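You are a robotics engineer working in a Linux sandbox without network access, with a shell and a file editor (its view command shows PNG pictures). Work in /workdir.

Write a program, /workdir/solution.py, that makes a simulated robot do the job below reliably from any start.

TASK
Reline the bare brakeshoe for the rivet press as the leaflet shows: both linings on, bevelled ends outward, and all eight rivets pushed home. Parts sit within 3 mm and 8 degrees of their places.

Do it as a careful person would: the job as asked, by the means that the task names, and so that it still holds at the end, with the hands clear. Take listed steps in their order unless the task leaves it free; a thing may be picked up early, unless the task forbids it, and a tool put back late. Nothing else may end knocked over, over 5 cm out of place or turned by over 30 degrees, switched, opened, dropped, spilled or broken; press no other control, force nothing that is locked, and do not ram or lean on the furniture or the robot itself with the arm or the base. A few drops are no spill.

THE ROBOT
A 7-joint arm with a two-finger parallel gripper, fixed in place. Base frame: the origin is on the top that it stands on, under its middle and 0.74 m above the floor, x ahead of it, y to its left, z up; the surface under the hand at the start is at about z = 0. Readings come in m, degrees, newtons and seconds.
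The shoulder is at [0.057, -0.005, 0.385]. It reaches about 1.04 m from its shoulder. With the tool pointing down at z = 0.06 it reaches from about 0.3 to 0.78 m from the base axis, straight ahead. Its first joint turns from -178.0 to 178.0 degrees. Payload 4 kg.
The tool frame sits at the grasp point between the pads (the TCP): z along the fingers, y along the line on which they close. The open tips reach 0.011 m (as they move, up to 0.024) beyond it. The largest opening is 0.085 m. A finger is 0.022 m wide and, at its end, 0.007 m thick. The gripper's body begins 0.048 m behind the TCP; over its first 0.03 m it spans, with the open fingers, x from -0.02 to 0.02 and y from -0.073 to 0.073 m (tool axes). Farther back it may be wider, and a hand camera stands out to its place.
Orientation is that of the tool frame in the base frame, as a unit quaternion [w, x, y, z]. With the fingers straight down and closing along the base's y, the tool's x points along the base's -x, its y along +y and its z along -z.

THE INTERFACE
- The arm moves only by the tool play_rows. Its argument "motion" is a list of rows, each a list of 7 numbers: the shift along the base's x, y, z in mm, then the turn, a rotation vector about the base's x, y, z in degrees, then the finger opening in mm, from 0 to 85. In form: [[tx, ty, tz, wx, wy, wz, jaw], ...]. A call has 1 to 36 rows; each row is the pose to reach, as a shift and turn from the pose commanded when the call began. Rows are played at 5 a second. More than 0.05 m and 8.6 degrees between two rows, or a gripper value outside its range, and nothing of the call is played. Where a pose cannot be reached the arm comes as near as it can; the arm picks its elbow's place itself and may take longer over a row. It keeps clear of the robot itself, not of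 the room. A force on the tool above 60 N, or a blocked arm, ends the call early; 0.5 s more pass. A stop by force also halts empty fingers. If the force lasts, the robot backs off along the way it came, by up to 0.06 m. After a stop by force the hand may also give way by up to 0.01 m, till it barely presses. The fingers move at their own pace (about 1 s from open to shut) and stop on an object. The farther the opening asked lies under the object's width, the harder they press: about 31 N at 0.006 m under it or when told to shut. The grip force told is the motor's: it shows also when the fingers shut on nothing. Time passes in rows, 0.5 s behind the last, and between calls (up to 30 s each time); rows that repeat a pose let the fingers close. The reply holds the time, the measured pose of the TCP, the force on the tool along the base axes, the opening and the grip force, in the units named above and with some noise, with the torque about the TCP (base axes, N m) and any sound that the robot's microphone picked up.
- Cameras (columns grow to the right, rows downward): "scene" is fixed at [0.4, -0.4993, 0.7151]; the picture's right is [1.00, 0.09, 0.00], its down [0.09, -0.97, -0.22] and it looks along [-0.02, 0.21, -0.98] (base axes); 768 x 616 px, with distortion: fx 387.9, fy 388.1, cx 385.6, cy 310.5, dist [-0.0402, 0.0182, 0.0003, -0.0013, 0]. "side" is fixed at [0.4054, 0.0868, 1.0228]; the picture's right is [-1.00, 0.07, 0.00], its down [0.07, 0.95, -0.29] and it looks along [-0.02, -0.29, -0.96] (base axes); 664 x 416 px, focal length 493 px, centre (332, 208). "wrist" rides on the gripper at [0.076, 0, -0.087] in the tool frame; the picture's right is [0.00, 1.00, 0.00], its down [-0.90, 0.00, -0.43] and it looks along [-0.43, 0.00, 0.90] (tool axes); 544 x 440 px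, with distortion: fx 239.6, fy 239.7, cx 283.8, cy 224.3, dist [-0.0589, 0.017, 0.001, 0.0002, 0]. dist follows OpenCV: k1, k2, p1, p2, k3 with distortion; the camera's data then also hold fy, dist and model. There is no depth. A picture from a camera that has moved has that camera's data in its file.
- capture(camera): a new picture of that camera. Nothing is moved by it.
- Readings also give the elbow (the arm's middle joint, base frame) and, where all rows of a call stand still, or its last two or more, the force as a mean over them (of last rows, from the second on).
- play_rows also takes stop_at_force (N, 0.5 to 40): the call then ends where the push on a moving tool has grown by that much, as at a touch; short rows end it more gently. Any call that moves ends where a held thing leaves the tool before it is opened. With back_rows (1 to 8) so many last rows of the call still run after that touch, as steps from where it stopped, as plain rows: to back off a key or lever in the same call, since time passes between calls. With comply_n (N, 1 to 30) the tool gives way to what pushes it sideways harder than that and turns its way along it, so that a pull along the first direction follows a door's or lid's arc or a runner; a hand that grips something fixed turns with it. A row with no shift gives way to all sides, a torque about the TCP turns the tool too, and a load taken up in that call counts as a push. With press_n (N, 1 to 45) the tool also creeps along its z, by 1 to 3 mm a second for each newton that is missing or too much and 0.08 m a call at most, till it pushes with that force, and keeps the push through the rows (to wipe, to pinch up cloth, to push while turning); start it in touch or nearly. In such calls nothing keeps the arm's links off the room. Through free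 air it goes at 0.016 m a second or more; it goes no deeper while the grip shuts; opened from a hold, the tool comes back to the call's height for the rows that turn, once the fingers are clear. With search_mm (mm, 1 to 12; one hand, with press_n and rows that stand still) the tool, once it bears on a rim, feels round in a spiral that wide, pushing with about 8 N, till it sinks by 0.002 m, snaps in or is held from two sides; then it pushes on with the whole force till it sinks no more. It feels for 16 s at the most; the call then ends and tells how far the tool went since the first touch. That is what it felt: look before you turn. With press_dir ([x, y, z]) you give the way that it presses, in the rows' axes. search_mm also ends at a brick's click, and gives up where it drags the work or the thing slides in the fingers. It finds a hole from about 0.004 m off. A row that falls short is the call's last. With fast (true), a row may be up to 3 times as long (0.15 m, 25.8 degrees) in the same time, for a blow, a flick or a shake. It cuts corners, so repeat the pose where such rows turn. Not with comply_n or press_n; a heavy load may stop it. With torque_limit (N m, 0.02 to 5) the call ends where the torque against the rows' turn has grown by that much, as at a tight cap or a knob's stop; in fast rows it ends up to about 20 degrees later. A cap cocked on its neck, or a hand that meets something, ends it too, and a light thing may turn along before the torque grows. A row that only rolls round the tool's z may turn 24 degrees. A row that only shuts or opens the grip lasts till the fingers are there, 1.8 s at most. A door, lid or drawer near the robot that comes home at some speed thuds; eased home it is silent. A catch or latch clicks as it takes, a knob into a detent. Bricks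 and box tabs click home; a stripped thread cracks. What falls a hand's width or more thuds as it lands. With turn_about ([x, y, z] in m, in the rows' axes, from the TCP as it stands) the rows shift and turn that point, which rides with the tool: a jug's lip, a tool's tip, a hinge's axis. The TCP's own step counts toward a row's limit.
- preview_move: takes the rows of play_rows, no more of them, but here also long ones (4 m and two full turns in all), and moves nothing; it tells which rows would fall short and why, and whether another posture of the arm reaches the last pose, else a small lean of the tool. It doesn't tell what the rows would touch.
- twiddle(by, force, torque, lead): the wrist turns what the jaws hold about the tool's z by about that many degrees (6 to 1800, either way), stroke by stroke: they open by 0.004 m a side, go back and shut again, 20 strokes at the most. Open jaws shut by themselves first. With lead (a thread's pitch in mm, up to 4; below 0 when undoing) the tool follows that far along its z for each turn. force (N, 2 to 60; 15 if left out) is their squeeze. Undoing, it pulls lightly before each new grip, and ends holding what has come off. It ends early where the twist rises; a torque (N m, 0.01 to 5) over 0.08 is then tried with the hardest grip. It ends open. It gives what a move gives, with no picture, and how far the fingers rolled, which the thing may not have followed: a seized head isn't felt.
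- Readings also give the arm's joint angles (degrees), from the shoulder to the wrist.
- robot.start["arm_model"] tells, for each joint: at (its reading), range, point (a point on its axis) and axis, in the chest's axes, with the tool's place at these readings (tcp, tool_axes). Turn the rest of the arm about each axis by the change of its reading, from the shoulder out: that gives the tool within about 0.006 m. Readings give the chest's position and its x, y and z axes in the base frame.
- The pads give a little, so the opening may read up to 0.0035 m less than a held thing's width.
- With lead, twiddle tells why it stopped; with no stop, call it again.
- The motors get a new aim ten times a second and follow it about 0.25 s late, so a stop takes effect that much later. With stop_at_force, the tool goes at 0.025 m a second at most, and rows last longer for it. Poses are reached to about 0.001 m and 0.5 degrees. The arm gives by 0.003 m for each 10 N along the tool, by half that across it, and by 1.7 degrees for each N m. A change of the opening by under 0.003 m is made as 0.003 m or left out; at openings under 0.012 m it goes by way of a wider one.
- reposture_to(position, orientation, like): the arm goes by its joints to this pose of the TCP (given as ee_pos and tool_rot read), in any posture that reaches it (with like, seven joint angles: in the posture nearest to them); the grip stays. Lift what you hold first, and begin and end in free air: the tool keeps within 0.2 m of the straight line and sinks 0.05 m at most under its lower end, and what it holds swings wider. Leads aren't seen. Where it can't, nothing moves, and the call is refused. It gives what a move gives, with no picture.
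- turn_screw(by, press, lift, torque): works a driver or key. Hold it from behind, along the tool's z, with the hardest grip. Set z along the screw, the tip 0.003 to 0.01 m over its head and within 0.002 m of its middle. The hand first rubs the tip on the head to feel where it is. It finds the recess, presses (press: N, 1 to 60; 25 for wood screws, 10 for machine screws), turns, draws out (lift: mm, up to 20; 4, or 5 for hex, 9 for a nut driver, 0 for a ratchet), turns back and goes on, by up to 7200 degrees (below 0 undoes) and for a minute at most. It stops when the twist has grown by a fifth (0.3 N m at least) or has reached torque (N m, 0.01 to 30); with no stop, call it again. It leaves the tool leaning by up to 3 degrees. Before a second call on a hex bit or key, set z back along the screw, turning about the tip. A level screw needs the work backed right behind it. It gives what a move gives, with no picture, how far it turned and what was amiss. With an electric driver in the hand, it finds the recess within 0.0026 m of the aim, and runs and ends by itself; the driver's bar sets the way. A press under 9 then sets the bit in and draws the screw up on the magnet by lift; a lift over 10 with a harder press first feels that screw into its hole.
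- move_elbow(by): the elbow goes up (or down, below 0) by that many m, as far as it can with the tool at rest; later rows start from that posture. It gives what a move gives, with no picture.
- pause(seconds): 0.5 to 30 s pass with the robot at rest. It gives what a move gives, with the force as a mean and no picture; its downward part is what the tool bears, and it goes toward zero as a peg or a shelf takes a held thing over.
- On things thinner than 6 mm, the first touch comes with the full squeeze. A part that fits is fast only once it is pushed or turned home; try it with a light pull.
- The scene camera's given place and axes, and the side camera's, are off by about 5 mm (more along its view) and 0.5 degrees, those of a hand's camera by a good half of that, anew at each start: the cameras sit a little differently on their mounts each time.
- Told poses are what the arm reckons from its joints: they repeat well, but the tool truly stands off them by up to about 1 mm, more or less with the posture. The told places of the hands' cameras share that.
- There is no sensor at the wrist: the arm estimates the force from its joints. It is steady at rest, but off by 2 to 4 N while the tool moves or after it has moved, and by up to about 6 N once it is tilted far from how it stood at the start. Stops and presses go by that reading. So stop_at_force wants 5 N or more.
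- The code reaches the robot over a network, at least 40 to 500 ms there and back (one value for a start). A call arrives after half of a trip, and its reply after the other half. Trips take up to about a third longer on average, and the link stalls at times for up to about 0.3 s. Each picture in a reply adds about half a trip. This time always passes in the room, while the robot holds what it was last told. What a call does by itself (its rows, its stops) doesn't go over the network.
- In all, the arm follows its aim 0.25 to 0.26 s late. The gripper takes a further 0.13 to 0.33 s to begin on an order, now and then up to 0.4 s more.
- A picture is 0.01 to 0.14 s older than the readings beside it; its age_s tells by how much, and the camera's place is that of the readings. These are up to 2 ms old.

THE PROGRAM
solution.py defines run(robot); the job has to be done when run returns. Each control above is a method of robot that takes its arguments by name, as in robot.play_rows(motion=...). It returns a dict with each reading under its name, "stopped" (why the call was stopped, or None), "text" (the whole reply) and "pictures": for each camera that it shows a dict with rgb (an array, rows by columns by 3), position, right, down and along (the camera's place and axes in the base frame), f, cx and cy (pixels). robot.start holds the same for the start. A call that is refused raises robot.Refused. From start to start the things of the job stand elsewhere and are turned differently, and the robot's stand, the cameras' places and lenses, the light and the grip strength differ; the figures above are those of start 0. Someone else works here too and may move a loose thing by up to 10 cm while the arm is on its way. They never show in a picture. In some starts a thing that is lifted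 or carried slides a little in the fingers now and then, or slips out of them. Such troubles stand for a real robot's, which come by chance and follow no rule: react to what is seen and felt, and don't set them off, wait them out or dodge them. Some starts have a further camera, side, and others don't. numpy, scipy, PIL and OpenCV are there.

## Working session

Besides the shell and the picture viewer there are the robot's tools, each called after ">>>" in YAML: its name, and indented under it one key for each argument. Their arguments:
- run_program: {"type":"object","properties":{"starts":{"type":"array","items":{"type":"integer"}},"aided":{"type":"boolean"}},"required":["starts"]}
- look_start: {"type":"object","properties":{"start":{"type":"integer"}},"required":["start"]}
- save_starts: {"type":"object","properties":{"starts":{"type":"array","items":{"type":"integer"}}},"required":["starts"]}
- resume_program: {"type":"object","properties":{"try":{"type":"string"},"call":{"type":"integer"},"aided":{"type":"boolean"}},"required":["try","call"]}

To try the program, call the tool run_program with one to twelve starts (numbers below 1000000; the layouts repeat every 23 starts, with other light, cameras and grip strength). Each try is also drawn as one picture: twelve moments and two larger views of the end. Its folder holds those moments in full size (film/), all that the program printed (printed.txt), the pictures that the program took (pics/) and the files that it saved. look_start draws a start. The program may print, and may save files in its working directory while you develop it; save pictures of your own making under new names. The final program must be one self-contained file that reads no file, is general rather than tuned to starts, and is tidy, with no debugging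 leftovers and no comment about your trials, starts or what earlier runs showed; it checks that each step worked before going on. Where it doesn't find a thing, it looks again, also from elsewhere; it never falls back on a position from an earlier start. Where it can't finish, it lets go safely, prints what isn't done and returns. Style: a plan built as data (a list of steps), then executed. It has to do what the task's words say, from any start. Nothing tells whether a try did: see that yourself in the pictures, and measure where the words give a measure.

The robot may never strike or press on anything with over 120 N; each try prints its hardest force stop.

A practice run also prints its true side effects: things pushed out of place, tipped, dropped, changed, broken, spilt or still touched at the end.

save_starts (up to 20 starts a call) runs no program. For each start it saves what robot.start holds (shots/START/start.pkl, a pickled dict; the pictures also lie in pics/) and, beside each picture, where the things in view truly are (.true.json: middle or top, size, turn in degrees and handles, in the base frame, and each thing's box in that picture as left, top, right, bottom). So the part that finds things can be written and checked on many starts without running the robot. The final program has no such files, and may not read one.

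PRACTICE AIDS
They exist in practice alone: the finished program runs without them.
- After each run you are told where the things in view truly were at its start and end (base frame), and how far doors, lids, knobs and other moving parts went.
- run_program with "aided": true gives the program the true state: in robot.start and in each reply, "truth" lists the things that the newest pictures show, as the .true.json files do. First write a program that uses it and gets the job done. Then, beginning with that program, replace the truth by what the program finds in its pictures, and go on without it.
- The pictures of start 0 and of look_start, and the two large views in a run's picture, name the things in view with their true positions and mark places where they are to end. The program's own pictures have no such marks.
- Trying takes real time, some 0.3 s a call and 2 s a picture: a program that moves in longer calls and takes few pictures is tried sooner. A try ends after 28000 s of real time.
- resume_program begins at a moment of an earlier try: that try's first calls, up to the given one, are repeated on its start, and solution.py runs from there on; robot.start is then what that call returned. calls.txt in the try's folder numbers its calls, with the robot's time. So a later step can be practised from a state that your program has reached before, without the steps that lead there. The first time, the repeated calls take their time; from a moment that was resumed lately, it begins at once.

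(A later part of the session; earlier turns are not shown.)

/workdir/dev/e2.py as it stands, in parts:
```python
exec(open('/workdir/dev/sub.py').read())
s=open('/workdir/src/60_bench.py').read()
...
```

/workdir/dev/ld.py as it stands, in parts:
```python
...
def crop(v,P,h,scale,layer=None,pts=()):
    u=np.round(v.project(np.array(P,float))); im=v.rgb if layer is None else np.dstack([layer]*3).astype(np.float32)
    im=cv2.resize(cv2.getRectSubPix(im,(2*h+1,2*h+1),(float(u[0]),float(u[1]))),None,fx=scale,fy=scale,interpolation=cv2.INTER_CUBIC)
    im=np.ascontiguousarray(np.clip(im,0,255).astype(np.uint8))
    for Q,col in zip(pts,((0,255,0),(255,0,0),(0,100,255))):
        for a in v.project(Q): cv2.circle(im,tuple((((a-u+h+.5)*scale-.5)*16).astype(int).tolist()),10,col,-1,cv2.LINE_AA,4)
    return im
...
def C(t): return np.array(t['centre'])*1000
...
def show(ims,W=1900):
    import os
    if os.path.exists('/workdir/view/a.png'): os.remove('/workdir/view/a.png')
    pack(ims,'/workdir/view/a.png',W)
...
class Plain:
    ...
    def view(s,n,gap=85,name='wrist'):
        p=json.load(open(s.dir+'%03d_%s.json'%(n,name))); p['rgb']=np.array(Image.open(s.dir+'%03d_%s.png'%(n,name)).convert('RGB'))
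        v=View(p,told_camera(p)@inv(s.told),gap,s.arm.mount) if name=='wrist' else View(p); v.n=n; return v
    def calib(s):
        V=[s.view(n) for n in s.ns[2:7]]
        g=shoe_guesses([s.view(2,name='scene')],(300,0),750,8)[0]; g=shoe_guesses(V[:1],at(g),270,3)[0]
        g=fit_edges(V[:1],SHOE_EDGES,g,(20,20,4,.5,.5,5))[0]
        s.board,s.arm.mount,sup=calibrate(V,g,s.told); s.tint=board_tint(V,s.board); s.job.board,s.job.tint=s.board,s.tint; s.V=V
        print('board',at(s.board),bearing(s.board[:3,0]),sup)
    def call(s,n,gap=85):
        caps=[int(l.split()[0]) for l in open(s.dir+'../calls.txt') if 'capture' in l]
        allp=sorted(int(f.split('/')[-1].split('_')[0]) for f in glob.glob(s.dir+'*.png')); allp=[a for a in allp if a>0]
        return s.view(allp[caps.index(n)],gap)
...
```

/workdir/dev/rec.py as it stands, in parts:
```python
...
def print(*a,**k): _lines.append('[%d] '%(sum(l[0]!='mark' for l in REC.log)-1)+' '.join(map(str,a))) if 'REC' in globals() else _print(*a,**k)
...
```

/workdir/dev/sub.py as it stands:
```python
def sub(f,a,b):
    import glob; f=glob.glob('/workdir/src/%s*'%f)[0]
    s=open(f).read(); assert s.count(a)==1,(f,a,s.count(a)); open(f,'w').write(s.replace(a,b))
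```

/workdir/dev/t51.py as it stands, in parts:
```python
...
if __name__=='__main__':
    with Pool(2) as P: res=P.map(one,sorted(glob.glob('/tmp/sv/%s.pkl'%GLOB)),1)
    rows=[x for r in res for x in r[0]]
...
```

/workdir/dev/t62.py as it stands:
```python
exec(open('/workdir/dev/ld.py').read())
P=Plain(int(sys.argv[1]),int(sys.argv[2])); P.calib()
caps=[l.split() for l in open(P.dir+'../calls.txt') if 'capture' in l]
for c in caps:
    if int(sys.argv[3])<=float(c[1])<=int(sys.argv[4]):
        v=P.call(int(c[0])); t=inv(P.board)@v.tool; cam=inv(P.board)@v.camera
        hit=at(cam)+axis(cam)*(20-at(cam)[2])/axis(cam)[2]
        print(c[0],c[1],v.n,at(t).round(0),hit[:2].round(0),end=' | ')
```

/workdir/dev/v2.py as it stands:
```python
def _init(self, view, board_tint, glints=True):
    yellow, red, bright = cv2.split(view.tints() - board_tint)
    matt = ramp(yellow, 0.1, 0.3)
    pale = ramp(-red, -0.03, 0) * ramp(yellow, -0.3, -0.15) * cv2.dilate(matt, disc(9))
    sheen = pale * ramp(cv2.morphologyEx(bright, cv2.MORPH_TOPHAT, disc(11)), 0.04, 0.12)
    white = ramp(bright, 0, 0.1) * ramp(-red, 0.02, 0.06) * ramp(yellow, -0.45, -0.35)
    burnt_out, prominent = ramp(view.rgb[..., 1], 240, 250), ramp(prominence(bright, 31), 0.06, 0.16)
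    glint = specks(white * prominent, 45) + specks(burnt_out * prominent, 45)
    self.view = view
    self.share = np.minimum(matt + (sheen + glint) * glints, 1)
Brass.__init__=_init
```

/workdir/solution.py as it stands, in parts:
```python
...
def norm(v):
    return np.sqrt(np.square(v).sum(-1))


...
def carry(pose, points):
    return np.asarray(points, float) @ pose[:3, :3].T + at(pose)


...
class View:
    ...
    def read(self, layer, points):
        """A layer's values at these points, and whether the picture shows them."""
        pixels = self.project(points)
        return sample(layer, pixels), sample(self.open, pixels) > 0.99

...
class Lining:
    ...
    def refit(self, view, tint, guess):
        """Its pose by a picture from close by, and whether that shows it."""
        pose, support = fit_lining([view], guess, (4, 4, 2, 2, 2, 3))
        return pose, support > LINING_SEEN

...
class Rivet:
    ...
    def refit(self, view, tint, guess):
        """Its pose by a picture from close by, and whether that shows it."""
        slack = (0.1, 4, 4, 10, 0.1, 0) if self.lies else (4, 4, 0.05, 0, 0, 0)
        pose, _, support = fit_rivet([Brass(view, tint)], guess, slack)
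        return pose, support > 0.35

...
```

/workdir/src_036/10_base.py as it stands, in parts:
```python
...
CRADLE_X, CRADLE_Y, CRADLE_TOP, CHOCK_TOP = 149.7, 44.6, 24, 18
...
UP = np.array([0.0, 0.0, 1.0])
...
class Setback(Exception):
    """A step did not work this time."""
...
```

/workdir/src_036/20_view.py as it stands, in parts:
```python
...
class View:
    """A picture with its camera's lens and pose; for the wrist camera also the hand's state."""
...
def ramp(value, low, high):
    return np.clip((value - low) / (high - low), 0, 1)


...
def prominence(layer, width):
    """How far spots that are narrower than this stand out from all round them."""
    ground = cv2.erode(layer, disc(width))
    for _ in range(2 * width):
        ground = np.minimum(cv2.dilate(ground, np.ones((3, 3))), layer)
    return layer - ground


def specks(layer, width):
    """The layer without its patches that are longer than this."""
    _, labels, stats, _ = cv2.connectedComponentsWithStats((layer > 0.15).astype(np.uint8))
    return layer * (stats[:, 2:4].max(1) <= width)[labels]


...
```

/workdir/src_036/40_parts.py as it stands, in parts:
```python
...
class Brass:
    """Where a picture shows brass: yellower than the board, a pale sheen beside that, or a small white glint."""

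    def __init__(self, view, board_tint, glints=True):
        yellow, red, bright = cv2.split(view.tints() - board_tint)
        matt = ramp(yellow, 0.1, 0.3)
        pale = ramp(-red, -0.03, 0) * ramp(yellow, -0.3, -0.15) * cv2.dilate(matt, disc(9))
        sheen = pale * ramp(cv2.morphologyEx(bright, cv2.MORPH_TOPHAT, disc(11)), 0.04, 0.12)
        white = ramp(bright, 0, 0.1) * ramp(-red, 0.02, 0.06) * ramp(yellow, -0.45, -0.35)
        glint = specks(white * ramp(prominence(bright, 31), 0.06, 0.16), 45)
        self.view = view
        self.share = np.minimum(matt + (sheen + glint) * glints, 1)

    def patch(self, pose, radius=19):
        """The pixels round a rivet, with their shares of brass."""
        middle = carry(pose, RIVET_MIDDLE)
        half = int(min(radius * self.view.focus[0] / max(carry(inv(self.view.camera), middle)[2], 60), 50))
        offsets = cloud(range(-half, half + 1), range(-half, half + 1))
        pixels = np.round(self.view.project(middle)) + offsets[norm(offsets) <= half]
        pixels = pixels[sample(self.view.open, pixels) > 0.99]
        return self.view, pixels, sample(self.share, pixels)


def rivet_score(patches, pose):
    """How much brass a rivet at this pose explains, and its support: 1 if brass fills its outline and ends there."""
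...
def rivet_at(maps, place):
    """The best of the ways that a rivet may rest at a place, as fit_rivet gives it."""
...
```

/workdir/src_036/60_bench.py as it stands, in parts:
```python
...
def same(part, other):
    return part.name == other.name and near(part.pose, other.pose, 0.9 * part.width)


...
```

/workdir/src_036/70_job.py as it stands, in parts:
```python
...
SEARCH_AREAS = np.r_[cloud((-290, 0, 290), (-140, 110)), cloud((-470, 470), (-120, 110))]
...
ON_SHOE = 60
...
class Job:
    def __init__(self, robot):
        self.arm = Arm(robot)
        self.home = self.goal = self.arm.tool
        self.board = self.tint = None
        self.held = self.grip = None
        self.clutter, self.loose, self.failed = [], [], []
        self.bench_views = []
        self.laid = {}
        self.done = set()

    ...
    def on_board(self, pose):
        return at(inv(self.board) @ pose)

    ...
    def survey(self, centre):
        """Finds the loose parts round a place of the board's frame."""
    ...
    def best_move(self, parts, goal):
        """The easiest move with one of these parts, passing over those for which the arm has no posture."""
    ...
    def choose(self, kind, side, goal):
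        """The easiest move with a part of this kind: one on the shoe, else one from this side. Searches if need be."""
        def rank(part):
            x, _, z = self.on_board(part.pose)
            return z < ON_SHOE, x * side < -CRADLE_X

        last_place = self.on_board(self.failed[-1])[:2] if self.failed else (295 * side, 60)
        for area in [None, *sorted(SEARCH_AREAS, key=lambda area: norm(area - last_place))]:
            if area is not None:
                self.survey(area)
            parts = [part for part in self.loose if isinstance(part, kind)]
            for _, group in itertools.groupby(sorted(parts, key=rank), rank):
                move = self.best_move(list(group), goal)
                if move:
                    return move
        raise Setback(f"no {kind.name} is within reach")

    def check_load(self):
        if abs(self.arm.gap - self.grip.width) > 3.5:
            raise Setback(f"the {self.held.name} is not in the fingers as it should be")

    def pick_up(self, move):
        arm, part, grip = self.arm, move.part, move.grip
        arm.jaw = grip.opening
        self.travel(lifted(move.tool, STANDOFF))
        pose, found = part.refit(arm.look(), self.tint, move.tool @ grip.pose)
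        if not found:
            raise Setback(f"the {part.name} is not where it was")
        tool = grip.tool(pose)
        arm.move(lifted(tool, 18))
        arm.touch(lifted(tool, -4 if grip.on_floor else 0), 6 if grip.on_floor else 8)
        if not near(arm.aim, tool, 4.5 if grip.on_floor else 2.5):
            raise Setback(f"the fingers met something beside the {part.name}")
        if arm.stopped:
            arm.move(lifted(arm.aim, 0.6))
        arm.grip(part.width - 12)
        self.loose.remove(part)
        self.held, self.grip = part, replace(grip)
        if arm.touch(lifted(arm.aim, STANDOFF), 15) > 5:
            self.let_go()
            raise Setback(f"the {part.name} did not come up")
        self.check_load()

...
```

```bash
cd /workdir && cp solution.py src_036/final_037.py.txt && cat > dev/t65.py <<'E'
exec(open('/workdir/dev/ld.py').read())
GAIN=None
for f in sys.argv[1:]: exec(open(f).read() if f.endswith('.py') else f)
K=pickle.load(open('/tmp/close.pkl','rb')); rows=[]
for k in K:
    if not k['t'] or norm(C(k['t'])-carry(k['guess'],(0,0,-10)))>5: continue
    v=k['v']; v.rgb=v.rgb.astype(np.float32); v.open=v.open.astype(np.float32)
    if GAIN is not None:
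        y,r,g=k['tint']; was=np.exp([g+r,g,g-y])-8; y,r,g=GAIN; gain=(np.exp([g+r,g,g-y])-8)/was; k['tint']=np.array(GAIN,np.float32)
        v.rgb=np.where(v.rgb>252,255,np.minimum(v.rgb*gain,255)).astype(np.float32)
    p,ok=Rivet(k['guess']).refit(v,k['tint'],k['guess']); rows.append((ok,norm((carry(p,(0,0,-10))-C(k['t']))[:2]))); k['v']=None
rows=np.array(rows); print(sys.argv[1:],len(rows),'unseen',(rows[:,0]==0).sum(),np.percentile(rows[rows[:,0]==1,1],(50,90,99)))
E
export OMP_NUM_THREADS=1; for g in None "0.21,-0.02,5.32" "0.3,0.22,5.3" "0.1,0.05,5.35"; do python dev/t65.py "GAIN=($g)" & python dev/t65.py dev/v2.py "GAIN=($g)"; wait; done
```

```text
['GAIN=(None)'] 312 unseen 0 [0.55 1.32 2.05]
['dev/v2.py', 'GAIN=(None)'] 312 unseen 0 [0.55 1.32 2.05]
['GAIN=(0.21,-0.02,5.32)'] 312 unseen 53 [0.58 1.32 1.98]
['dev/v2.py', 'GAIN=(0.21,-0.02,5.32)'] 312 unseen 6 [0.58 1.3  2.01]
['GAIN=(0.3,0.22,5.3)'] 312 unseen 10 [0.59 1.35 2.11]
['dev/v2.py', 'GAIN=(0.3,0.22,5.3)'] 312 unseen 4 [0.59 1.35 2.1 ]
['GAIN=(0.1,0.05,5.35)'] 312 unseen 16 [0.59 1.3  2.05]
['dev/v2.py', 'GAIN=(0.1,0.05,5.35)'] 312 unseen 7 [0.57 1.31 2.04]
```

```bash
cd /workdir && python - <<'E'
exec(open('dev/sub.py').read())
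sub(40,'''    """Where a picture shows brass: yellower than the board, a pale sheen beside that, or a small white glint."""''',
'''    """Where a picture shows brass: yellower than the board, a pale sheen beside that, or a small glint."""''')
sub(40,'''        glint = specks(white * ramp(prominence(bright, 31), 0.06, 0.16), 45)
''','''        burnt_out, prominent = ramp(view.rgb[..., 1], 240, 250), ramp(prominence(bright, 31), 0.06, 0.16)
        glint = specks(white * prominent, 45) + specks(burnt_out * prominent, 45)
''')
sub(70,'''        self.clutter, self.loose, self.failed = [], [], []
        self.bench_views = []
''','''        self.clutter, self.loose, self.bench_views = [], [], []
        self.failed, self.unconfirmed, self.vain_searches = [], [], 0
''')
sub(70,'''        """The easiest move with a part of this kind: one on the shoe, else one from this side. Searches if need be."""
        def rank(part):
            x, _, z = self.on_board(part.pose)
            return z < ON_SHOE, x * side < -CRADLE_X

        last_place = self.on_board(self.failed[-1])[:2] if self.failed else (295 * side, 60)
        for area in [None, *sorted(SEARCH_AREAS, key=lambda area: norm(area - last_place))]:
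            if area is not None:
                self.survey(area)
            parts = [part for part in self.loose if isinstance(part, kind)]
            for _, group in itertools.groupby(sorted(parts, key=rank), rank):
                move = self.best_move(list(group), goal)
                if move:
                    return move
        raise Setback(f"no {kind.name} is within reach")
''','''        """The easiest move with a part of this kind: one on the shoe, else one from this side.

        Searches if need be, and from other places after a search in vain. A doubtful part is the last resort.
        """
        def rank(part):
            x, _, z = self.on_board(part.pose)
            return z < ON_SHOE, x * side < -CRADLE_X

        def doubtful(part):
            return sum(same(part, other) for other in self.unconfirmed) > 1

        last_place = self.on_board(self.failed[-1])[:2] if self.failed else (295 * side, 60)
        areas = sorted(SEARCH_AREAS * 0.85 ** (self.vain_searches % 3), key=lambda area: norm(area - last_place))
        while True:
            parts = [part for part in self.loose if isinstance(part, kind) and not (areas and doubtful(part))]
            for _, group in itertools.groupby(sorted(parts, key=rank), rank):
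                move = self.best_move(list(group), goal)
                if move:
                    return move
            if not areas:
                self.vain_searches += 1
                raise Setback(f"no {kind.name} is within reach")
            self.survey(areas.pop(0))
''')
sub(70,'''        if not found:
            raise Setback(f"the {part.name} is not where it was")''','''        if not found:
            self.unconfirmed.append(part)
            raise Setback(f"the {part.name} is not where it was")''')
E
export OMP_NUM_THREADS=1; python dev/t62.py 37 121 520 810; echo; python dev/t62.py 38 133 750 1140
```

```text
board [264.3  278.97   0.02] -90.04677650510392 0.9277950310559007
319 530.4 362 [276. 100.  82.] [293. 100.] | 326 541.8 369 [ 43. -14. 158.] [99.  0.] | 336 557.6 380 [ 46. -13. 153.] [67. -5.] | 340 591.0 385 [220. 122.  65.] [204. 116.] | 351 606.7 396 [241.  11. 157.] [248. -23.] | 354 608.8 399 [274. 133. 146.] [262. 111.] | 357 611.2 402 [204. 114. 156.] [272. 113.] | 360 614.8 405 [209. 101. 157.] [239. 145.] | 364 651.8 410 [230. 119.  65.] [230. 137.] | 379 674.6 425 [ -5. -45. 165.] [  9. -71.] | 382 676.8 428 [ 28.  95. 153.] [23. 82.] | 385 679.5 432 [-14.  99. 154.] [ 54. 101.] | 388 682.7 435 [ 24.  82. 156.] [ 47. 129.] | 392 694.8 439 [ 17. 112.  66.] [-36. 109.] | 400 708.4 447 [-89. 111.  74.] [-57. 112.] | 407 719.1 455 [-53. -47. 166.] [-71. -71.] | 410 721.3 458 [-86.  94. 153.] [-83.  82.] | 413 724.1 461 [-47.  94. 152.] [-115.  100.] | 416 726.5 464 [-102.   16.  144.] [-143.   61.] | 420 734.5 468 [-66. 112.  83.] [-82. 107.] | 427 748.3 475 [127.  16. 123.] [113.  -6.] | 432 754.0 480 [128.  16. 122.] [113.  -6.] | 437 759.2 486 [129.  16. 123.] [115.  -7.] | 447 776.5 496 [127.  13. 119.] [ 73. -24.] | 451 784.0 500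 [ 67. -20. 191.] [ 41. -80.] | 455 791.1 504 [ 63.  21. 191.] [42. 82.] | 458 797.1 508 [-30.  -6. 191.] [-10. -70.] | 461 801.5 511 [-34.  10. 191.] [-11.  70.] | 
board [385.05  10.83  -0.09] -135.19669555233497 0.9436728395061729
363 751.0 411 [ 66.  20. 196.] [-128.   23.] | 366 756.0 414 [ 37.  -5. 193.] [ 14. -73.] | 369 760.3 417 [ 17. -41. 179.] [-3. 17.] | 374 770.4 423 [118.  20. 115.] [ 74. -45.] | 382 789.5 431 [109.   1. 105.] [-97.  -2.] | 389 802.4 438 [ 38.  -5. 193.] [ 14. -72.] | 392 806.6 441 [ 16. -42. 178.] [-4. 17.] | 397 818.3 447 [350. 147.  82.] [339. 142.] | 404 832.4 454 [ 47.  16. 156.] [-70. -26.] | 415 856.9 466 [ 45.  15. 152.] [-10.   0.] | 419 863.1 470 [325.  47.  82.] [307.  36.] | 426 878.4 477 [127. -14. 124.] [ 98. -70.] | 436 898.6 487 [125. -17. 120.] [ 67. -61.] | 440 904.2 492 [356. -15.  82.] [360. -36.] | 450 924.7 502 [372. -84. 160.] [ 383. -116.] | 453 929.1 505 [390.  11. 155.] [386.  -6.] | 456 933.7 508 [334.  36. 157.] [407.  37.] | 459 937.7 511 [336.   5. 146.] [356.   5.] | 463 954.1 516 [227. 114.  82.] [247. 120.] | 470 968.0 523 [ 44. -16. 157.] [103.   3.] | 480 988.5 533 [ 46. -16. 153.] [ 67. -35.] | 484 1000.4 537 [353.  13.  67.] [357.  -9.] | 492 1017.5 546 [-50. 112.  70.] [-103.  110.] | 500 1036.5 554 [-51. -43. 168.] [-68. -72.] | 503 1039.9 557 [-84.  97. 157.] [-81.  81.] | 506 1044.4 560 [-47. 112. 158.] [-122.  112.] | 509 1048.2 563 [-91.  44. 145.] [-112.   95.] | 513 1057.4 567 [-69. 112.  82.] [-89. 106.] | 520 1074.2 575 [126.  15. 124.] [116.  -6.] | 531 1098.9 586 [126.  14. 119.] [ 85. -17.] | 534 1103.3 589 [ 68. -14. 193.] [ 46. -80.] | 537 1108.3 592 [ 16. -41. 179.] [-4. 18.] | 541 1117.5 597 [-63. -14. 193.] [-37. -81.] | 544 1123.9 600 [-37.   5. 193.] [-15.  72.] | 
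```

```bash
cd /workdir && OMP_NUM_THREADS=1 python - <<'E'
exec(open('/workdir/dev/ld.py').read())
ims=[]
for run,s,cs,p in ((37,121,(340,351,354,364),(228,112,18)),(38,133,(440,450,453,484),(352,-5,18))):
    P=Plain(run,s); P.calib()
    for c in cs:
        v=P.call(c); ims.append(crop(v,carry(P.board,p),75,3))
show(ims)
E
sed -n '338,352p' runs/037_start121/calls.txt | tr '\n' ';'; echo; sed -n '438,451p' runs/038_start133/calls.txt | tr '\n' ';'
```

```text
board [264.3  278.97   0.02] -90.04677650510392 0.9277950310559007
board [385.05  10.83  -0.09] -135.19669555233497 0.9436728395061729
338 587.8 s preview_move;339 591.0 s play_rows;340 591.0 s capture;341 592.1 s play_rows;342 594.4 s play_rows;343 595.4 s play_rows;344 597.1 s play_rows;345 598.9 s play_rows;346 600.6 s play_rows;347 602.0 s play_rows;348 603.4 s play_rows;349 603.5 s preview_move;350 606.6 s play_rows;351 606.7 s capture;352 606.8 s preview_move;
438 900.2 s preview_move;439 903.8 s play_rows;440 904.2 s capture;441 905.9 s play_rows;442 908.7 s play_rows;443 910.7 s play_rows;444 912.9 s play_rows;445 914.9 s play_rows;446 916.6 s play_rows;447 918.3 s play_rows;448 918.9 s preview_move;449 924.2 s play_rows;450 924.7 s capture;451 925.4 s preview_move;
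```

View /workdir/view/a.png

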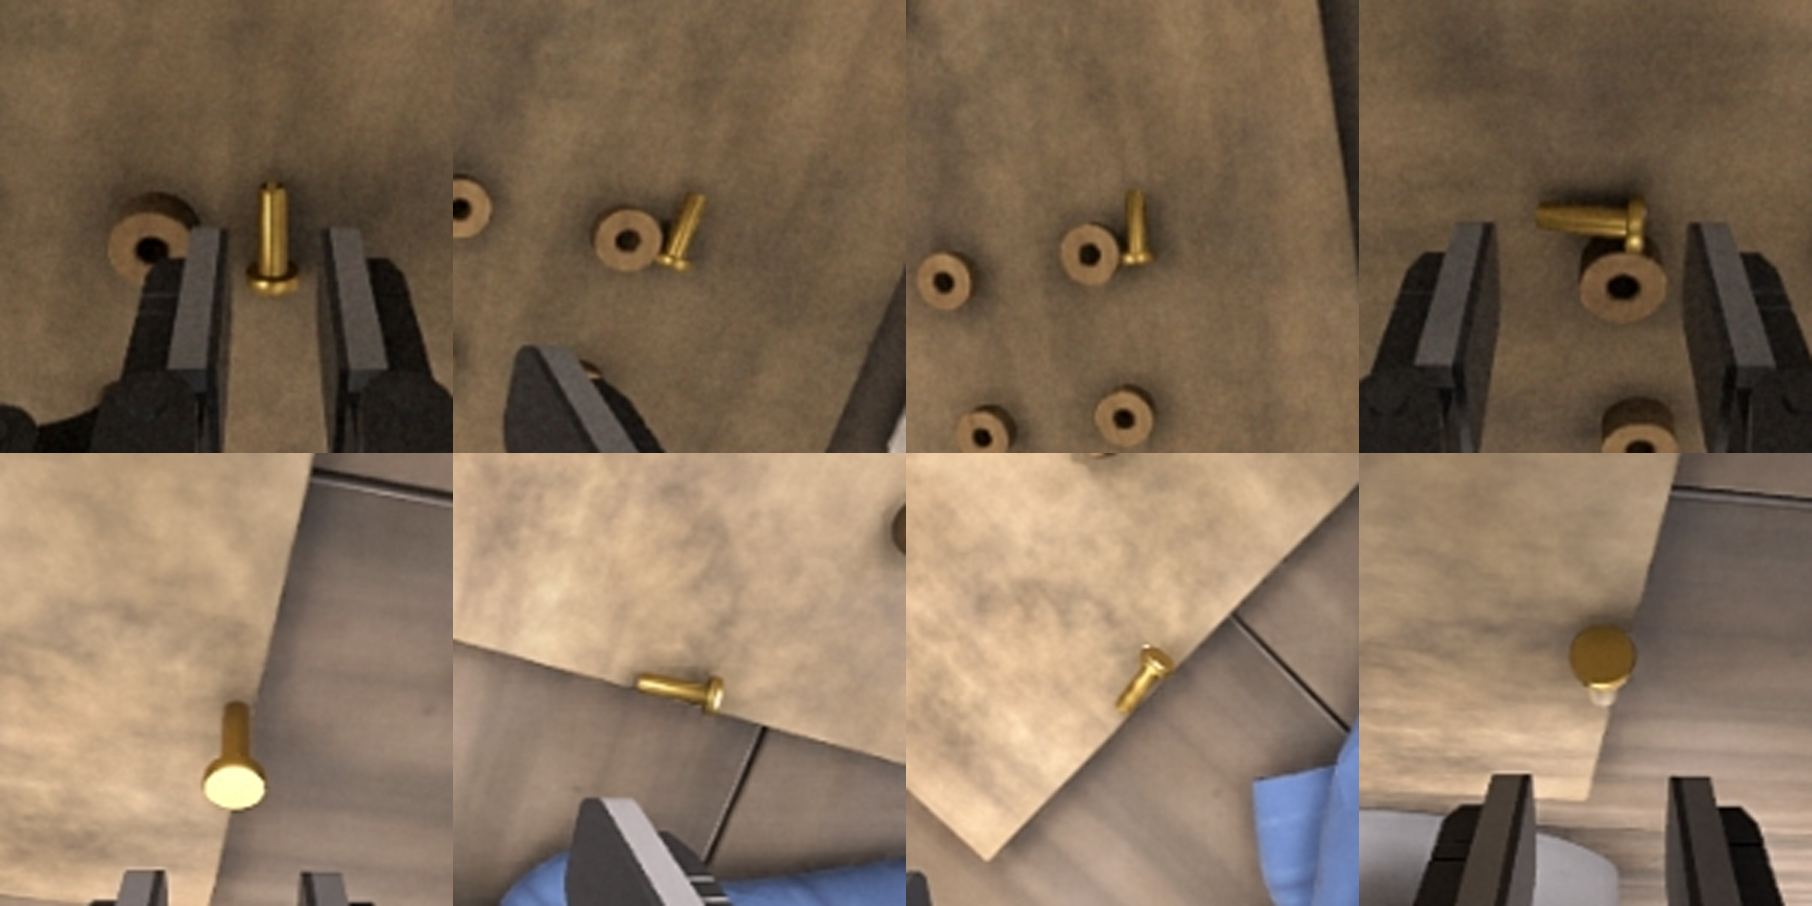

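```bash
cd /workdir && cat src/*.py > solution.py && awk 'length>120' solution.py; python -c "import ast;ast.parse(open('solution.py').read())" && cp -r src src_039 && wc -l solution.py
```

```text
1781 solution.py
```

>>> run_program:
  starts: [130,136,137,138,139,140,141,142,143,144,145,146]
  aided: false

```text
start 130: the program ran to its end; ended at 811 s after 525 calls; force stops 0; side effects: none; picture: runs/041_start130/film.png
truly, at the start (base frame, m): brake lining middle [0.196, 0.502, 0.018], turned -167.0 degrees; lining rivet middle [0.388, 0.515, 0.024], turned -157.0 degrees; lining rivet middle [0.451, 0.575, 0.012], turned 121.0 degrees; lining rivet middle [0.406, 0.556, 0.024], turned -143.0 degrees; lining rivet middle [0.326, 0.536, 0.024], turned 106.0 degrees; brake lining middle [0.23, 0.016, 0.023], turned -90.0 degrees; lining rivet middle [0.379, 0.033, 0.024], turned 55.0 degrees; lining rivet middle [0.358, -0.041, 0.024], turned 59.0 degrees; lining rivet middle [0.365, -0.076, 0.024], turned -64.0 degrees; lining rivet middle [0.426, -0.013, 0.024], turned 165.0 degrees; bare brakeshoe middle [0.265, 0.28, 0.054], turned -90.0 degrees; lining board middle [0.305, 0.28, 0.011], turned -90.0 degrees
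truly, at the end (base frame, m): brake lining middle [0.264, 0.343, 0.081], turned 90.0 degrees; lining rivet middle [0.28, 0.37, 0.064], turned -171.0 degrees; lining rivet middle [0.25, 0.37, 0.064], turned 157.0 degrees; lining rivet middle [0.25, 0.313, 0.088], turned -124.0 degrees; lining rivet middle [0.28, 0.313, 0.088], turned 79.0 degrees; brake lining middle [0.265, 0.217, 0.081], turned -90.0 degrees; lining rivet middle [0.28, 0.191, 0.064], turned 10.0 degrees; lining rivet middle [0.25, 0.191, 0.064], turned 151.0 degrees; lining rivet middle [0.25, 0.248, 0.088], turned -82.0 degrees; lining rivet middle [0.28, 0.248, 0.088], turned -169.0 degrees; bare brakeshoe middle [0.265, 0.28, 0.054], turned -90.0 degrees; lining board middle [0.305, 0.28, 0.011], turned -90.0 degrees
insert rivet 4 right: no rivet is within reach
The shoe is relined.

start 136: the program ran to its end; ended at 434 s after 281 calls; force stops 0; side effects: none; picture: runs/041_start136/film.png
truly, at the start (base frame, m): brake lining middle [0.167, 0.536, 0.018], turned 51.0 degrees; lining rivet middle [0.407, 0.571, 0.024], turned -22.0 degrees; lining rivet middle [0.302, 0.535, 0.024], turned -171.0 degrees; lining rivet middle [0.436, 0.514, 0.024], turned -148.0 degrees; lining rivet middle [0.315, 0.6, 0.024], turned -153.0 degrees; brake lining middle [0.23, 0.016, 0.023], turned -90.0 degrees; lining rivet middle [0.384, 0.053, 0.024], turned -39.0 degrees; lining rivet middle [0.424, -0.027, 0.024], turned 113.0 degrees; lining rivet middle [0.401, -0.084, 0.012], turned -143.0 degrees; lining rivet middle [0.342, -0.038, 0.024], turned 47.0 degrees; bare brakeshoe middle [0.265, 0.28, 0.054], turned -90.0 degrees; lining board middle [0.305, 0.28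, 0.011], turned -90.0 degrees; lining leaflet middle [0.581, 0.272, 0.133], turned -90.0 degrees
truly, at the end (base frame, m): brake lining middle [0.265, 0.343, 0.081], turned 90.0 degrees; lining rivet middle [0.28, 0.37, 0.064], turned -8.0 degrees; lining rivet middle [0.28, 0.313, 0.088], turned -152.0 degrees; lining rivet middle [0.25, 0.313, 0.088], turned -125.0 degrees; lining rivet middle [0.25, 0.37, 0.064], turned -129.0 degrees; brake lining middle [0.266, 0.217, 0.081], turned -90.0 degrees; lining rivet middle [0.25, 0.247, 0.088], turned -57.0 degrees; lining rivet middle [0.25, 0.19, 0.064], turned -171.0 degrees; lining rivet middle [0.28, 0.19, 0.064], turned -129.0 degrees; lining rivet middle [0.28, 0.247, 0.088], turned 57.0 degrees; bare brakeshoe middle [0.265, 0.28, 0.054], turned -90.0 degrees; lining board middle [0.305, 0.28, 0.011], turned -90.0 degrees; lining leaflet middle [0.581, 0.272, 0.133], turned -90.0 degrees
The shoe is relined.

start 137: the program ran to its end; ended at 492 s after 301 calls; force stops 0; side effects: none; picture: runs/041_start137/film.png
truly, at the start (base frame, m): brake lining middle [0.561, 0.284, 0.021], turned 69.0 degrees; lining rivet middle [0.639, 0.076, 0.024], turned 58.0 degrees; lining rivet middle [0.737, 0.155, 0.024], turned -116.0 degrees; lining rivet middle [0.708, 0.142, 0.024], turned -73.0 degrees; lining rivet middle [0.634, 0.155, 0.024], turned 91.0 degrees; brake lining middle [0.174, -0.152, 0.023], turned -135.0 degrees; lining rivet middle [0.268, -0.247, 0.024], turned -124.0 degrees; lining rivet middle [0.279, -0.281, 0.024], turned 175.0 degrees; lining rivet middle [0.135, -0.254, 0.012], turned -154.0 degrees; lining rivet middle [0.174, -0.259, 0.024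], turned -70.0 degrees; lining leaflet middle [0.556, -0.242, 0.133], turned -135.0 degrees; lining board middle [0.414, -0.018, 0.011], turned -135.0 degrees; bare brakeshoe middle [0.385, 0.011, 0.054], turned -135.0 degrees
truly, at the end (base frame, m): brake lining middle [0.43, 0.055, 0.081], turned 45.0 degrees; lining rivet middle [0.398, 0.044, 0.088], turned 101.0 degrees; lining rivet middle [0.438, 0.085, 0.064], turned -95.0 degrees; lining rivet middle [0.419, 0.023, 0.088], turned -75.0 degrees; lining rivet middle [0.459, 0.063, 0.064], turned 84.0 degrees; brake lining middle [0.341, -0.034, 0.081], turned -135.0 degrees; lining rivet middle [0.373, -0.023, 0.088], turned -123.0 degrees; lining rivet middle [0.312, -0.042, 0.064], turned -96.0 degrees; lining rivet middle [0.333, -0.063, 0.064], turned -97.0 degrees; lining rivet middle [0.352, -0.002, 0.088], turned -55.0 degrees; lining leaflet middle [0.556, -0.242, 0.133], turned -135.0 degrees; lining board middle [0.414, -0.018, 0.011], turned -135.0 degrees; bare brakeshoe middle [0.385, 0.011, 0.054], turned -135.0 degrees
lay lining right: the lining is not where it was
The shoe is relined.

start 138: the program ran to its end; ended at 591 s after 281 calls; force stops 0; side effects: none; picture: runs/041_start138/film.png
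truly, at the start (base frame, m): brake lining middle [0.614, -0.159, 0.017], turned -129.0 degrees; lining rivet middle [0.674, -0.388, 0.024], turned 78.0 degrees; lining rivet middle [0.67, -0.344, 0.024], turned 144.0 degrees; lining rivet middle [0.636, -0.388, 0.024], turned 35.0 degrees; lining rivet middle [0.63, -0.417, 0.024], turned -113.0 degrees; brake lining middle [0.116, -0.23, 0.023], turned 180.0 degrees; lining rivet middle [0.083, -0.392, 0.024], turned -156.0 degrees; lining rivet middle [0.053, -0.421, 0.024], turned -154.0 degrees; lining rivet middle [0.03, -0.26, 0.024], turned -104.0 degrees; lining rivet middle [0.093, -0.327, 0.024], turned 99.0 degrees; lining leaflet middle [0.402, -0.577, 0.133], turned 179.0 degrees; bare brakeshoe middle [0.38, -0.265, 0.054], turned 180.0 degrees; lining board middle [0.38, -0.305, 0.011], turned 180.0 degrees
truly, at the end (base frame, m): brake lining middle [0.443, -0.264, 0.081], turned 0.0 degrees; lining rivet middle [0.47, -0.28, 0.064], turned 81.0 degrees; lining rivet middle [0.47, -0.25, 0.064], turned 141.0 degrees; lining rivet middle [0.413, -0.28, 0.088], turned 12.0 degrees; lining rivet middle [0.413, -0.25, 0.088], turned -101.0 degrees; brake lining middle [0.317, -0.265, 0.081], turned -180.0 degrees; lining rivet middle [0.347, -0.25, 0.088], turned -169.0 degrees; lining rivet middle [0.347, -0.28, 0.088], turned -169.0 degrees; lining rivet middle [0.29, -0.25, 0.064], turned -99.0 degrees; lining rivet middle [0.29, -0.28, 0.064], turned 141.0 degrees; lining leaflet middle [0.402, -0.577, 0.133], turned 179.0 degrees; bare brakeshoe middle [0.38, -0.265, 0.054], turned -180.0 degrees; lining board middle [0.38, -0.305, 0.011], turned 180.0 degrees
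The shoe is relined.

start 139: the program ran to its end; ended at 552 s after 320 calls; force stops 0; side effects: none; picture: runs/041_start139/film.png
truly, at the start (base frame, m): brake lining middle [0.614, 0.339, 0.02], turned -15.0 degrees; lining rivet middle [0.771, 0.155, 0.024], turned 6.0 degrees; lining rivet middle [0.77, 0.286, 0.012], turned -36.0 degrees; lining rivet middle [0.708, 0.289, 0.024], turned -115.0 degrees; lining rivet middle [0.74, 0.189, 0.024], turned -94.0 degrees; brake lining middle [0.218, -0.089, 0.023], turned -125.0 degrees; lining rivet middle [0.384, -0.244, 0.024], turned -53.0 degrees; lining rivet middle [0.399, -0.197, 0.024], turned -146.0 degrees; lining rivet middle [0.303, -0.118, 0.024], turned 91.0 degrees; lining rivet middle [0.351, -0.225, 0.024], turned 105.0 degrees; bare brakeshoe middle [0.456, 0.081, 0.054], turned -135.0 degrees; lining board middle [0.484, 0.053, 0.011], turned -135.0 degrees
truly, at the end (base frame, m): brake lining middle [0.501, 0.125, 0.081], turned 45.0 degrees; lining rivet middle [0.53, 0.134, 0.064], turned 32.0 degrees; lining rivet middle [0.49, 0.093, 0.088], turned -33.0 degrees; lining rivet middle [0.469, 0.115, 0.088], turned -103.0 degrees; lining rivet middle [0.509, 0.155, 0.064], turned 145.0 degrees; brake lining middle [0.412, 0.037, 0.081], turned -135.0 degrees; lining rivet middle [0.423, 0.069, 0.088], turned -21.0 degrees; lining rivet middle [0.444, 0.048, 0.088], turned -123.0 degrees; lining rivet middle [0.404, 0.007, 0.064], turned 126.0 degrees; lining rivet middle [0.382, 0.028, 0.064], turned 58.0 degrees; bare brakeshoe middle [0.456, 0.081, 0.054], turned -135.0 degrees; lining board middle [0.484, 0.053, 0.011], turned -135.0 degrees
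insert rivet 1 left: the rivet is not where it was
The shoe is relined.

start 140: the program ran to its end; ended at 639 s after 334 calls; force stops 0; side effects: none; picture: runs/041_start140/film.png
truly, at the start (base frame, m): brake lining middle [0.185, 0.515, 0.017], turned 14.0 degrees; lining rivet middle [0.402, 0.624, 0.024], turned -171.0 degrees; lining rivet middle [0.295, 0.539, 0.024], turned 27.0 degrees; lining rivet middle [0.313, 0.592, 0.024], turned -179.0 degrees; lining rivet middle [0.395, 0.53, 0.024], turned -176.0 degrees; brake lining middle [0.23, 0.016, 0.023], turned -90.0 degrees; lining rivet middle [0.409, 0.025, 0.024], turned 31.0 degrees; lining rivet middle [0.309, -0.041, 0.024], turned -134.0 degrees; lining rivet middle [0.404, -0.067, 0.024], turned -178.0 degrees; lining rivet middle [0.337, 0.055, 0.017], turned -81.0 degrees; bare brakeshoe middle [0.265, 0.28, 0.054], turned -90.0 degrees
truly, at the end (base frame, m): brake lining middle [0.265, 0.343, 0.081], turned 90.0 degrees; lining rivet middle [0.28, 0.37, 0.064], turned -171.0 degrees; lining rivet middle [0.28, 0.312, 0.088], turned 14.0 degrees; lining rivet middle [0.25, 0.37, 0.064], turned -148.0 degrees; lining rivet middle [0.25, 0.313, 0.088], turned -148.0 degrees; brake lining middle [0.265, 0.217, 0.081], turned -90.0 degrees; lining rivet middle [0.25, 0.191, 0.064], turned 129.0 degrees; lining rivet middle [0.28, 0.248, 0.088], turned -124.0 degrees; lining rivet middle [0.25, 0.248, 0.088], turned -140.0 degrees; lining rivet middle [0.28, 0.191, 0.064], turned 104.0 degrees; bare brakeshoe middle [0.265, 0.28, 0.054], turned -90.0 degrees
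The shoe is relined.

start 141: the program ran to its end; ended at 749 s after 413 calls; force stops 0; side effects: none; picture: runs/041_start141/film.png
truly, at the start (base frame, m): brake lining middle [0.241, 0.513, 0.023], turned -104.0 degrees; lining rivet middle [0.416, 0.54, 0.024], turned -63.0 degrees; lining rivet middle [0.442, 0.502, 0.024], turned -139.0 degrees; lining rivet middle [0.378, 0.613, 0.024], turned 180.0 degrees; lining rivet middle [0.343, 0.649, 0.012], turned 94.0 degrees; brake lining middle [0.23, 0.016, 0.023], turned -90.0 degrees; lining rivet middle [0.458, -0.02, 0.005], turned 53.0 degrees; lining rivet middle [0.45, 0.015, 0.012], turned 4.0 degrees; lining rivet middle [0.334, 0.007, 0.024], turned -137.0 degrees; lining rivet middle [0.324, -0.053, 0.024], turned 19.0 degrees; bare brakeshoe middle [0.265, 0.28, 0.054], turned -90.0 degrees; lining board middle [0.305, 0.28, 0.011], turned -90.0 degrees
truly, at the end (base frame, m): brake lining middle [0.265, 0.343, 0.081], turned 90.0 degrees; lining rivet middle [0.25, 0.313, 0.088], turned -33.0 degrees; lining rivet middle [0.28, 0.313, 0.088], turned -154.0 degrees; lining rivet middle [0.28, 0.37, 0.064], turned 153.0 degrees; lining rivet middle [0.25, 0.37, 0.064], turned 103.0 degrees; brake lining middle [0.266, 0.217, 0.081], turned -90.0 degrees; lining rivet middle [0.25, 0.248, 0.088], turned 36.0 degrees; lining rivet middle [0.25, 0.191, 0.064], turned -77.0 degrees; lining rivet middle [0.28, 0.248, 0.088], turned 25.0 degrees; bare brakeshoe middle [0.265, 0.28, 0.054], turned -90.0 degrees; lining board middle [0.305, 0.28, 0.011], turned -90.0 degrees
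insert rivet 4 right: the rivet is not where it was
The shoe is relined.

start 142: the program ran to its end; ended at 775 s after 410 calls; force stops 0; side effects: none; picture: runs/041_start142/film.png
truly, at the start (base frame, m): brake lining middle [0.139, 0.443, 0.017], turned 51.0 degrees; lining rivet middle [0.295, 0.675, 0.024], turned -86.0 degrees; lining rivet middle [0.46, 0.673, 0.005], turned 98.0 degrees; lining rivet middle [0.355, 0.661, 0.024], turned 10.0 degrees; lining rivet middle [0.283, 0.635, 0.024], turned -118.0 degrees; brake lining middle [0.23, 0.066, 0.023], turned -90.0 degrees; lining rivet middle [0.452, 0.005, 0.012], turned -60.0 degrees; lining rivet middle [0.329, 0.107, 0.024], turned 51.0 degrees; lining rivet middle [0.441, 0.098, 0.024], turned -108.0 degrees; lining rivet middle [0.358, -0.039, 0.012], turned 39.0 degrees; bare brakeshoe middle [0.265, 0.33, 0.054], turned -90.0 degrees; lining board middle [0.305, 0.33, 0.011], turned -90.0 degrees; lining leaflet middle [0.576, 0.329, 0.133], turned -89.0 degrees
truly, at the end (base frame, m): brake lining middle [0.265, 0.393, 0.081], turned 90.0 degrees; lining rivet middle [0.28, 0.42, 0.064], turned -103.0 degrees; lining rivet middle [0.25, 0.42, 0.064], turned -9.0 degrees; lining rivet middle [0.28, 0.363, 0.088], turned -11.0 degrees; lining rivet middle [0.25, 0.363, 0.088], turned -107.0 degrees; brake lining middle [0.265, 0.267, 0.081], turned -90.0 degrees; lining rivet middle [0.28, 0.241, 0.064], turned 8.0 degrees; lining rivet middle [0.25, 0.241, 0.064], turned 29.0 degrees; lining rivet middle [0.28, 0.297, 0.088], turned -78.0 degrees; lining rivet middle [0.25, 0.297, 0.088], turned 33.0 degrees; bare brakeshoe middle [0.265, 0.33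, 0.054], turned -90.0 degrees; lining board middle [0.305, 0.33, 0.011], turned -90.0 degrees; lining leaflet middle [0.576, 0.329, 0.133], turned -89.0 degrees
insert rivet 3 right: stopped in row 10: the held thing left the tool; the commanded pose is now the measured one
The shoe is relined.

start 143: the program ran to its end; ended at 571 s after 330 calls; force stops 0; side effects: none; picture: runs/041_start143/film.png
truly, at the start (base frame, m): brake lining middle [0.194, 0.7, 0.019], turned 91.0 degrees; lining rivet middle [0.437, 0.633, 0.024], turned -1.0 degrees; lining rivet middle [0.387, 0.615, 0.024], turned 10.0 degrees; lining rivet middle [0.44, 0.603, 0.024], turned -152.0 degrees; lining rivet middle [0.291, 0.644, 0.024], turned 121.0 degrees; brake lining middle [0.23, 0.116, 0.023], turned -90.0 degrees; lining rivet middle [0.392, 0.036, 0.024], turned -19.0 degrees; lining rivet middle [0.46, 0.058, 0.005], turned -91.0 degrees; lining rivet middle [0.303, 0.099, 0.024], turned 156.0 degrees; lining rivet middle [0.3, 0.069, 0.024], turned -122.0 degrees; bare brakeshoe middle [0.265, 0.38, 0.054], turned -90.0 degrees; lining board middle [0.305, 0.38, 0.011], turned -90.0 degrees; lining leaflet middle [0.57, 0.381, 0.133], turned -92.0 degrees
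truly, at the end (base frame, m): brake lining middle [0.265, 0.443, 0.081], turned 90.0 degrees; lining rivet middle [0.28, 0.413, 0.088], turned -12.0 degrees; lining rivet middle [0.25, 0.413, 0.088], turned 10.0 degrees; lining rivet middle [0.25, 0.47, 0.064], turned -151.0 degrees; lining rivet middle [0.28, 0.47, 0.064], turned 129.0 degrees; brake lining middle [0.265, 0.317, 0.081], turned -90.0 degrees; lining rivet middle [0.28, 0.348, 0.088], turned -34.0 degrees; lining rivet middle [0.28, 0.29, 0.064], turned -56.0 degrees; lining rivet middle [0.25, 0.348, 0.088], turned 164.0 degrees; lining rivet middle [0.25, 0.29, 0.064], turned -129.0 degrees; bare brakeshoe middle [0.265, 0.38, 0.054], turned -90.0 degrees; lining board middle [0.305, 0.38, 0.011], turned -90.0 degrees; lining leaflet middle [0.57, 0.381, 0.133], turned -92.0 degrees
The shoe is relined.

start 144: the program ran to its end; ended at 636 s after 356 calls; force stops 0; side effects: none; picture: runs/041_start144/film.png
truly, at the start (base frame, m): brake lining middle [0.156, 0.605, 0.017], turned -89.0 degrees; lining rivet middle [0.273, 0.568, 0.024], turned 134.0 degrees; lining rivet middle [0.367, 0.623, 0.024], turned -172.0 degrees; lining rivet middle [0.306, 0.607, 0.024], turned -47.0 degrees; lining rivet middle [0.453, 0.522, 0.012], turned -158.0 degrees; brake lining middle [0.23, 0.016, 0.023], turned -90.0 degrees; lining rivet middle [0.364, 0.002, 0.024], turned 134.0 degrees; lining rivet middle [0.328, -0.051, 0.024], turned 127.0 degrees; lining rivet middle [0.423, -0.062, 0.024], turned -133.0 degrees; lining rivet middle [0.4, -0.013, 0.024], turned 167.0 degrees; lining leaflet middle [0.56, 0.197, 0.133], turned -89.0 degrees; bare brakeshoe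 middle [0.265, 0.28, 0.054], turned -90.0 degrees; lining board middle [0.305, 0.28, 0.011], turned -90.0 degrees
truly, at the end (base frame, m): brake lining middle [0.265, 0.343, 0.081], turned 90.0 degrees; lining rivet middle [0.28, 0.37, 0.064], turned 129.0 degrees; lining rivet middle [0.28, 0.313, 0.088], turned 178.0 degrees; lining rivet middle [0.25, 0.313, 0.088], turned -11.0 degrees; lining rivet middle [0.25, 0.37, 0.064], turned -126.0 degrees; brake lining middle [0.265, 0.217, 0.081], turned -90.0 degrees; lining rivet middle [0.25, 0.247, 0.088], turned 147.0 degrees; lining rivet middle [0.28, 0.247, 0.088], turned 121.0 degrees; lining rivet middle [0.25, 0.19, 0.064], turned -29.0 degrees; lining rivet middle [0.28, 0.191, 0.064], turned -29.0 degrees; lining leaflet middle [0.56, 0.197, 0.133], turned -89.0 degrees; bare brakeshoe middle [0.265, 0.28, 0.054], turned -90.0 degrees; lining board middle [0.305, 0.28, 0.011], turned -90.0 degrees
insert rivet 3 right: stopped in row 4: the held thing left the tool; the commanded pose is now the measured one
The shoe is relined.

start 145: the program ran to its end; ended at 578 s after 332 calls; force stops 0; side effects: none; picture: runs/041_start145/film.png
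truly, at the start (base frame, m): brake lining middle [0.219, 0.626, 0.019], turned -134.0 degrees; lining rivet middle [0.331, 0.535, 0.024], turned -52.0 degrees; lining rivet middle [0.346, 0.601, 0.024], turned -128.0 degrees; lining rivet middle [0.414, 0.546, 0.024], turned -112.0 degrees; lining rivet middle [0.384, 0.59, 0.024], turned -81.0 degrees; brake lining middle [0.23, 0.016, 0.023], turned -90.0 degrees; lining rivet middle [0.393, 0.038, 0.024], turned 166.0 degrees; lining rivet middle [0.374, -0.065, 0.024], turned 79.0 degrees; lining rivet middle [0.329, -0.094, 0.005], turned -151.0 degrees; lining rivet middle [0.262, -0.079, 0.024], turned 87.0 degrees; bare brakeshoe middle [0.265, 0.28, 0.054], turned -90.0 degrees; lining board middle [0.305, 0.28, 0.011], turned -90.0 degrees; lining leaflet middle [0.565, 0.234, 0.133], turned -88.0 degrees
truly, at the end (base frame, m): brake lining middle [0.264, 0.343, 0.081], turned 90.0 degrees; lining rivet middle [0.25, 0.37, 0.064], turned -51.0 degrees; lining rivet middle [0.28, 0.37, 0.064], turned -151.0 degrees; lining rivet middle [0.25, 0.313, 0.088], turned -78.0 degrees; lining rivet middle [0.28, 0.313, 0.088], turned -101.0 degrees; brake lining middle [0.265, 0.217, 0.081], turned -90.0 degrees; lining rivet middle [0.28, 0.248, 0.088], turned 165.0 degrees; lining rivet middle [0.25, 0.191, 0.065], turned 167.0 degrees; lining rivet middle [0.28, 0.191, 0.065], turned 30.0 degrees; lining rivet middle [0.25, 0.248, 0.088], turned 76.0 degrees; bare brakeshoe middle [0.265, 0.28, 0.054], turned -90.0 degrees; lining board middle [0.305, 0.28, 0.011], turned -90.0 degrees; lining leaflet middle [0.565, 0.234, 0.133], turned -88.0 degrees
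The shoe is relined.

start 146: the program ran to its end; ended at 504 s after 300 calls; force stops 0; side effects: none; picture: runs/041_start146/film.png
truly, at the start (base frame, m): brake lining middle [0.213, 0.626, 0.023], turned 30.0 degrees; lining rivet middle [0.401, 0.619, 0.024], turned -51.0 degrees; lining rivet middle [0.305, 0.68, 0.024], turned 93.0 degrees; lining rivet middle [0.443, 0.663, 0.024], turned 85.0 degrees; lining rivet middle [0.351, 0.669, 0.024], turned 58.0 degrees; brake lining middle [0.236, 0.098, 0.023], turned 93.0 degrees; lining rivet middle [0.387, 0.067, 0.024], turned 99.0 degrees; lining rivet middle [0.454, 0.019, 0.012], turned -20.0 degrees; lining rivet middle [0.363, -0.016, 0.024], turned 150.0 degrees; lining rivet middle [0.319, -0.002, 0.024], turned 149.0 degrees; bare brakeshoe middle [0.265, 0.33, 0.054], turned -90.0 degrees; lining board middle [0.305, 0.33, 0.011], turned -90.0 degrees
truly, at the end (base frame, m): brake lining middle [0.264, 0.393, 0.081], turned 90.0 degrees; lining rivet middle [0.25, 0.363, 0.088], turned -41.0 degrees; lining rivet middle [0.28, 0.42, 0.064], turned 75.0 degrees; lining rivet middle [0.25, 0.42, 0.064], turned 78.0 degrees; lining rivet middle [0.28, 0.363, 0.088], turned 35.0 degrees; brake lining middle [0.265, 0.267, 0.081], turned -90.0 degrees; lining rivet middle [0.28, 0.297, 0.088], turned 101.0 degrees; lining rivet middle [0.28, 0.241, 0.064], turned -30.0 degrees; lining rivet middle [0.25, 0.241, 0.064], turned 129.0 degrees; lining rivet middle [0.25, 0.298, 0.088], turned 128.0 degrees; bare brakeshoe middle [0.265, 0.33, 0.054], turned -90.0 degrees; lining board middle [0.305, 0.33, 0.011], turned -90.0 degrees
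lay lining right: stopped in row 5: the held thing left the tool; the commanded pose is now the measured one
The shoe is relined.
```

```bash
cd /workdir && cat > dev/t66.py <<'E'
exec(open('/workdir/dev/ld.py').read())
ims=[]
for name,p,GAIN in (('038_130_7',(245,114,12),None),('037_114_7',(340,42,12),(0.21,-0.02,5.32)),('037_117_7',(256,144,12),(0.21,-0.02,5.32)),('038_127_7',(258,72,12),(0.3,0.22,5.3))):
    k=pickle.load(open('/tmp/sv/%s.pkl'%name,'rb'))
    for v in k['V']: v.rgb=v.rgb.astype(np.float32); v.open=v.open.astype(np.float32)
    if GAIN is not None:
        y,r,g=k['tint']; was=np.exp([g+r,g,g-y])-8; y,r,g=GAIN; gain=(np.exp([g+r,g,g-y])-8)/was; k['tint']=np.array(GAIN,np.float32)
        for v in k['V']: v.rgb=np.where(v.rgb>252,255,np.minimum(v.rgb*gain,255)).astype(np.float32)
    maps=[Brass(v,k['tint']) for v in k['V']]; place=carry(k['board'],p)
    pose,g,sup=rivet_at(maps,place); print(name,round(sup,2),[round(float(rivet_score([m.patch(pose)],pose)[1]),2) for m in maps])
    ims+=[crop(m.view,place+10*UP,28,3) for m in maps]+[crop(m.view,place+10*UP,28,3,m.share*255) for m in maps]
fs=sorted(glob.glob('/workdir/runs/041_start141/pics/*_wrist.png'),key=lambda f:int(f.split('/')[-1].split('_')[0]))
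for f in fs[-5:-2]:
    p=json.load(open(f[:-3]+'json')); p['rgb']=np.array(Image.open(f).convert('RGB')); ims.append(crop(View(p),(265,212,80),100,2))
show(ims,1370)
E
OMP_NUM_THREADS=1 python dev/t66.py
```

```text
038_130_7 0.35 [0.39, -0.02, 0.27, 0.79]
037_114_7 0.36 [0.76, -0.65, 0.86, 0.39]
037_117_7 0.11 [-0.28, 0.79, -0.3, 0.7]
038_127_7 0.4 [0.68, 0.77, 0.86, -0.87]
```

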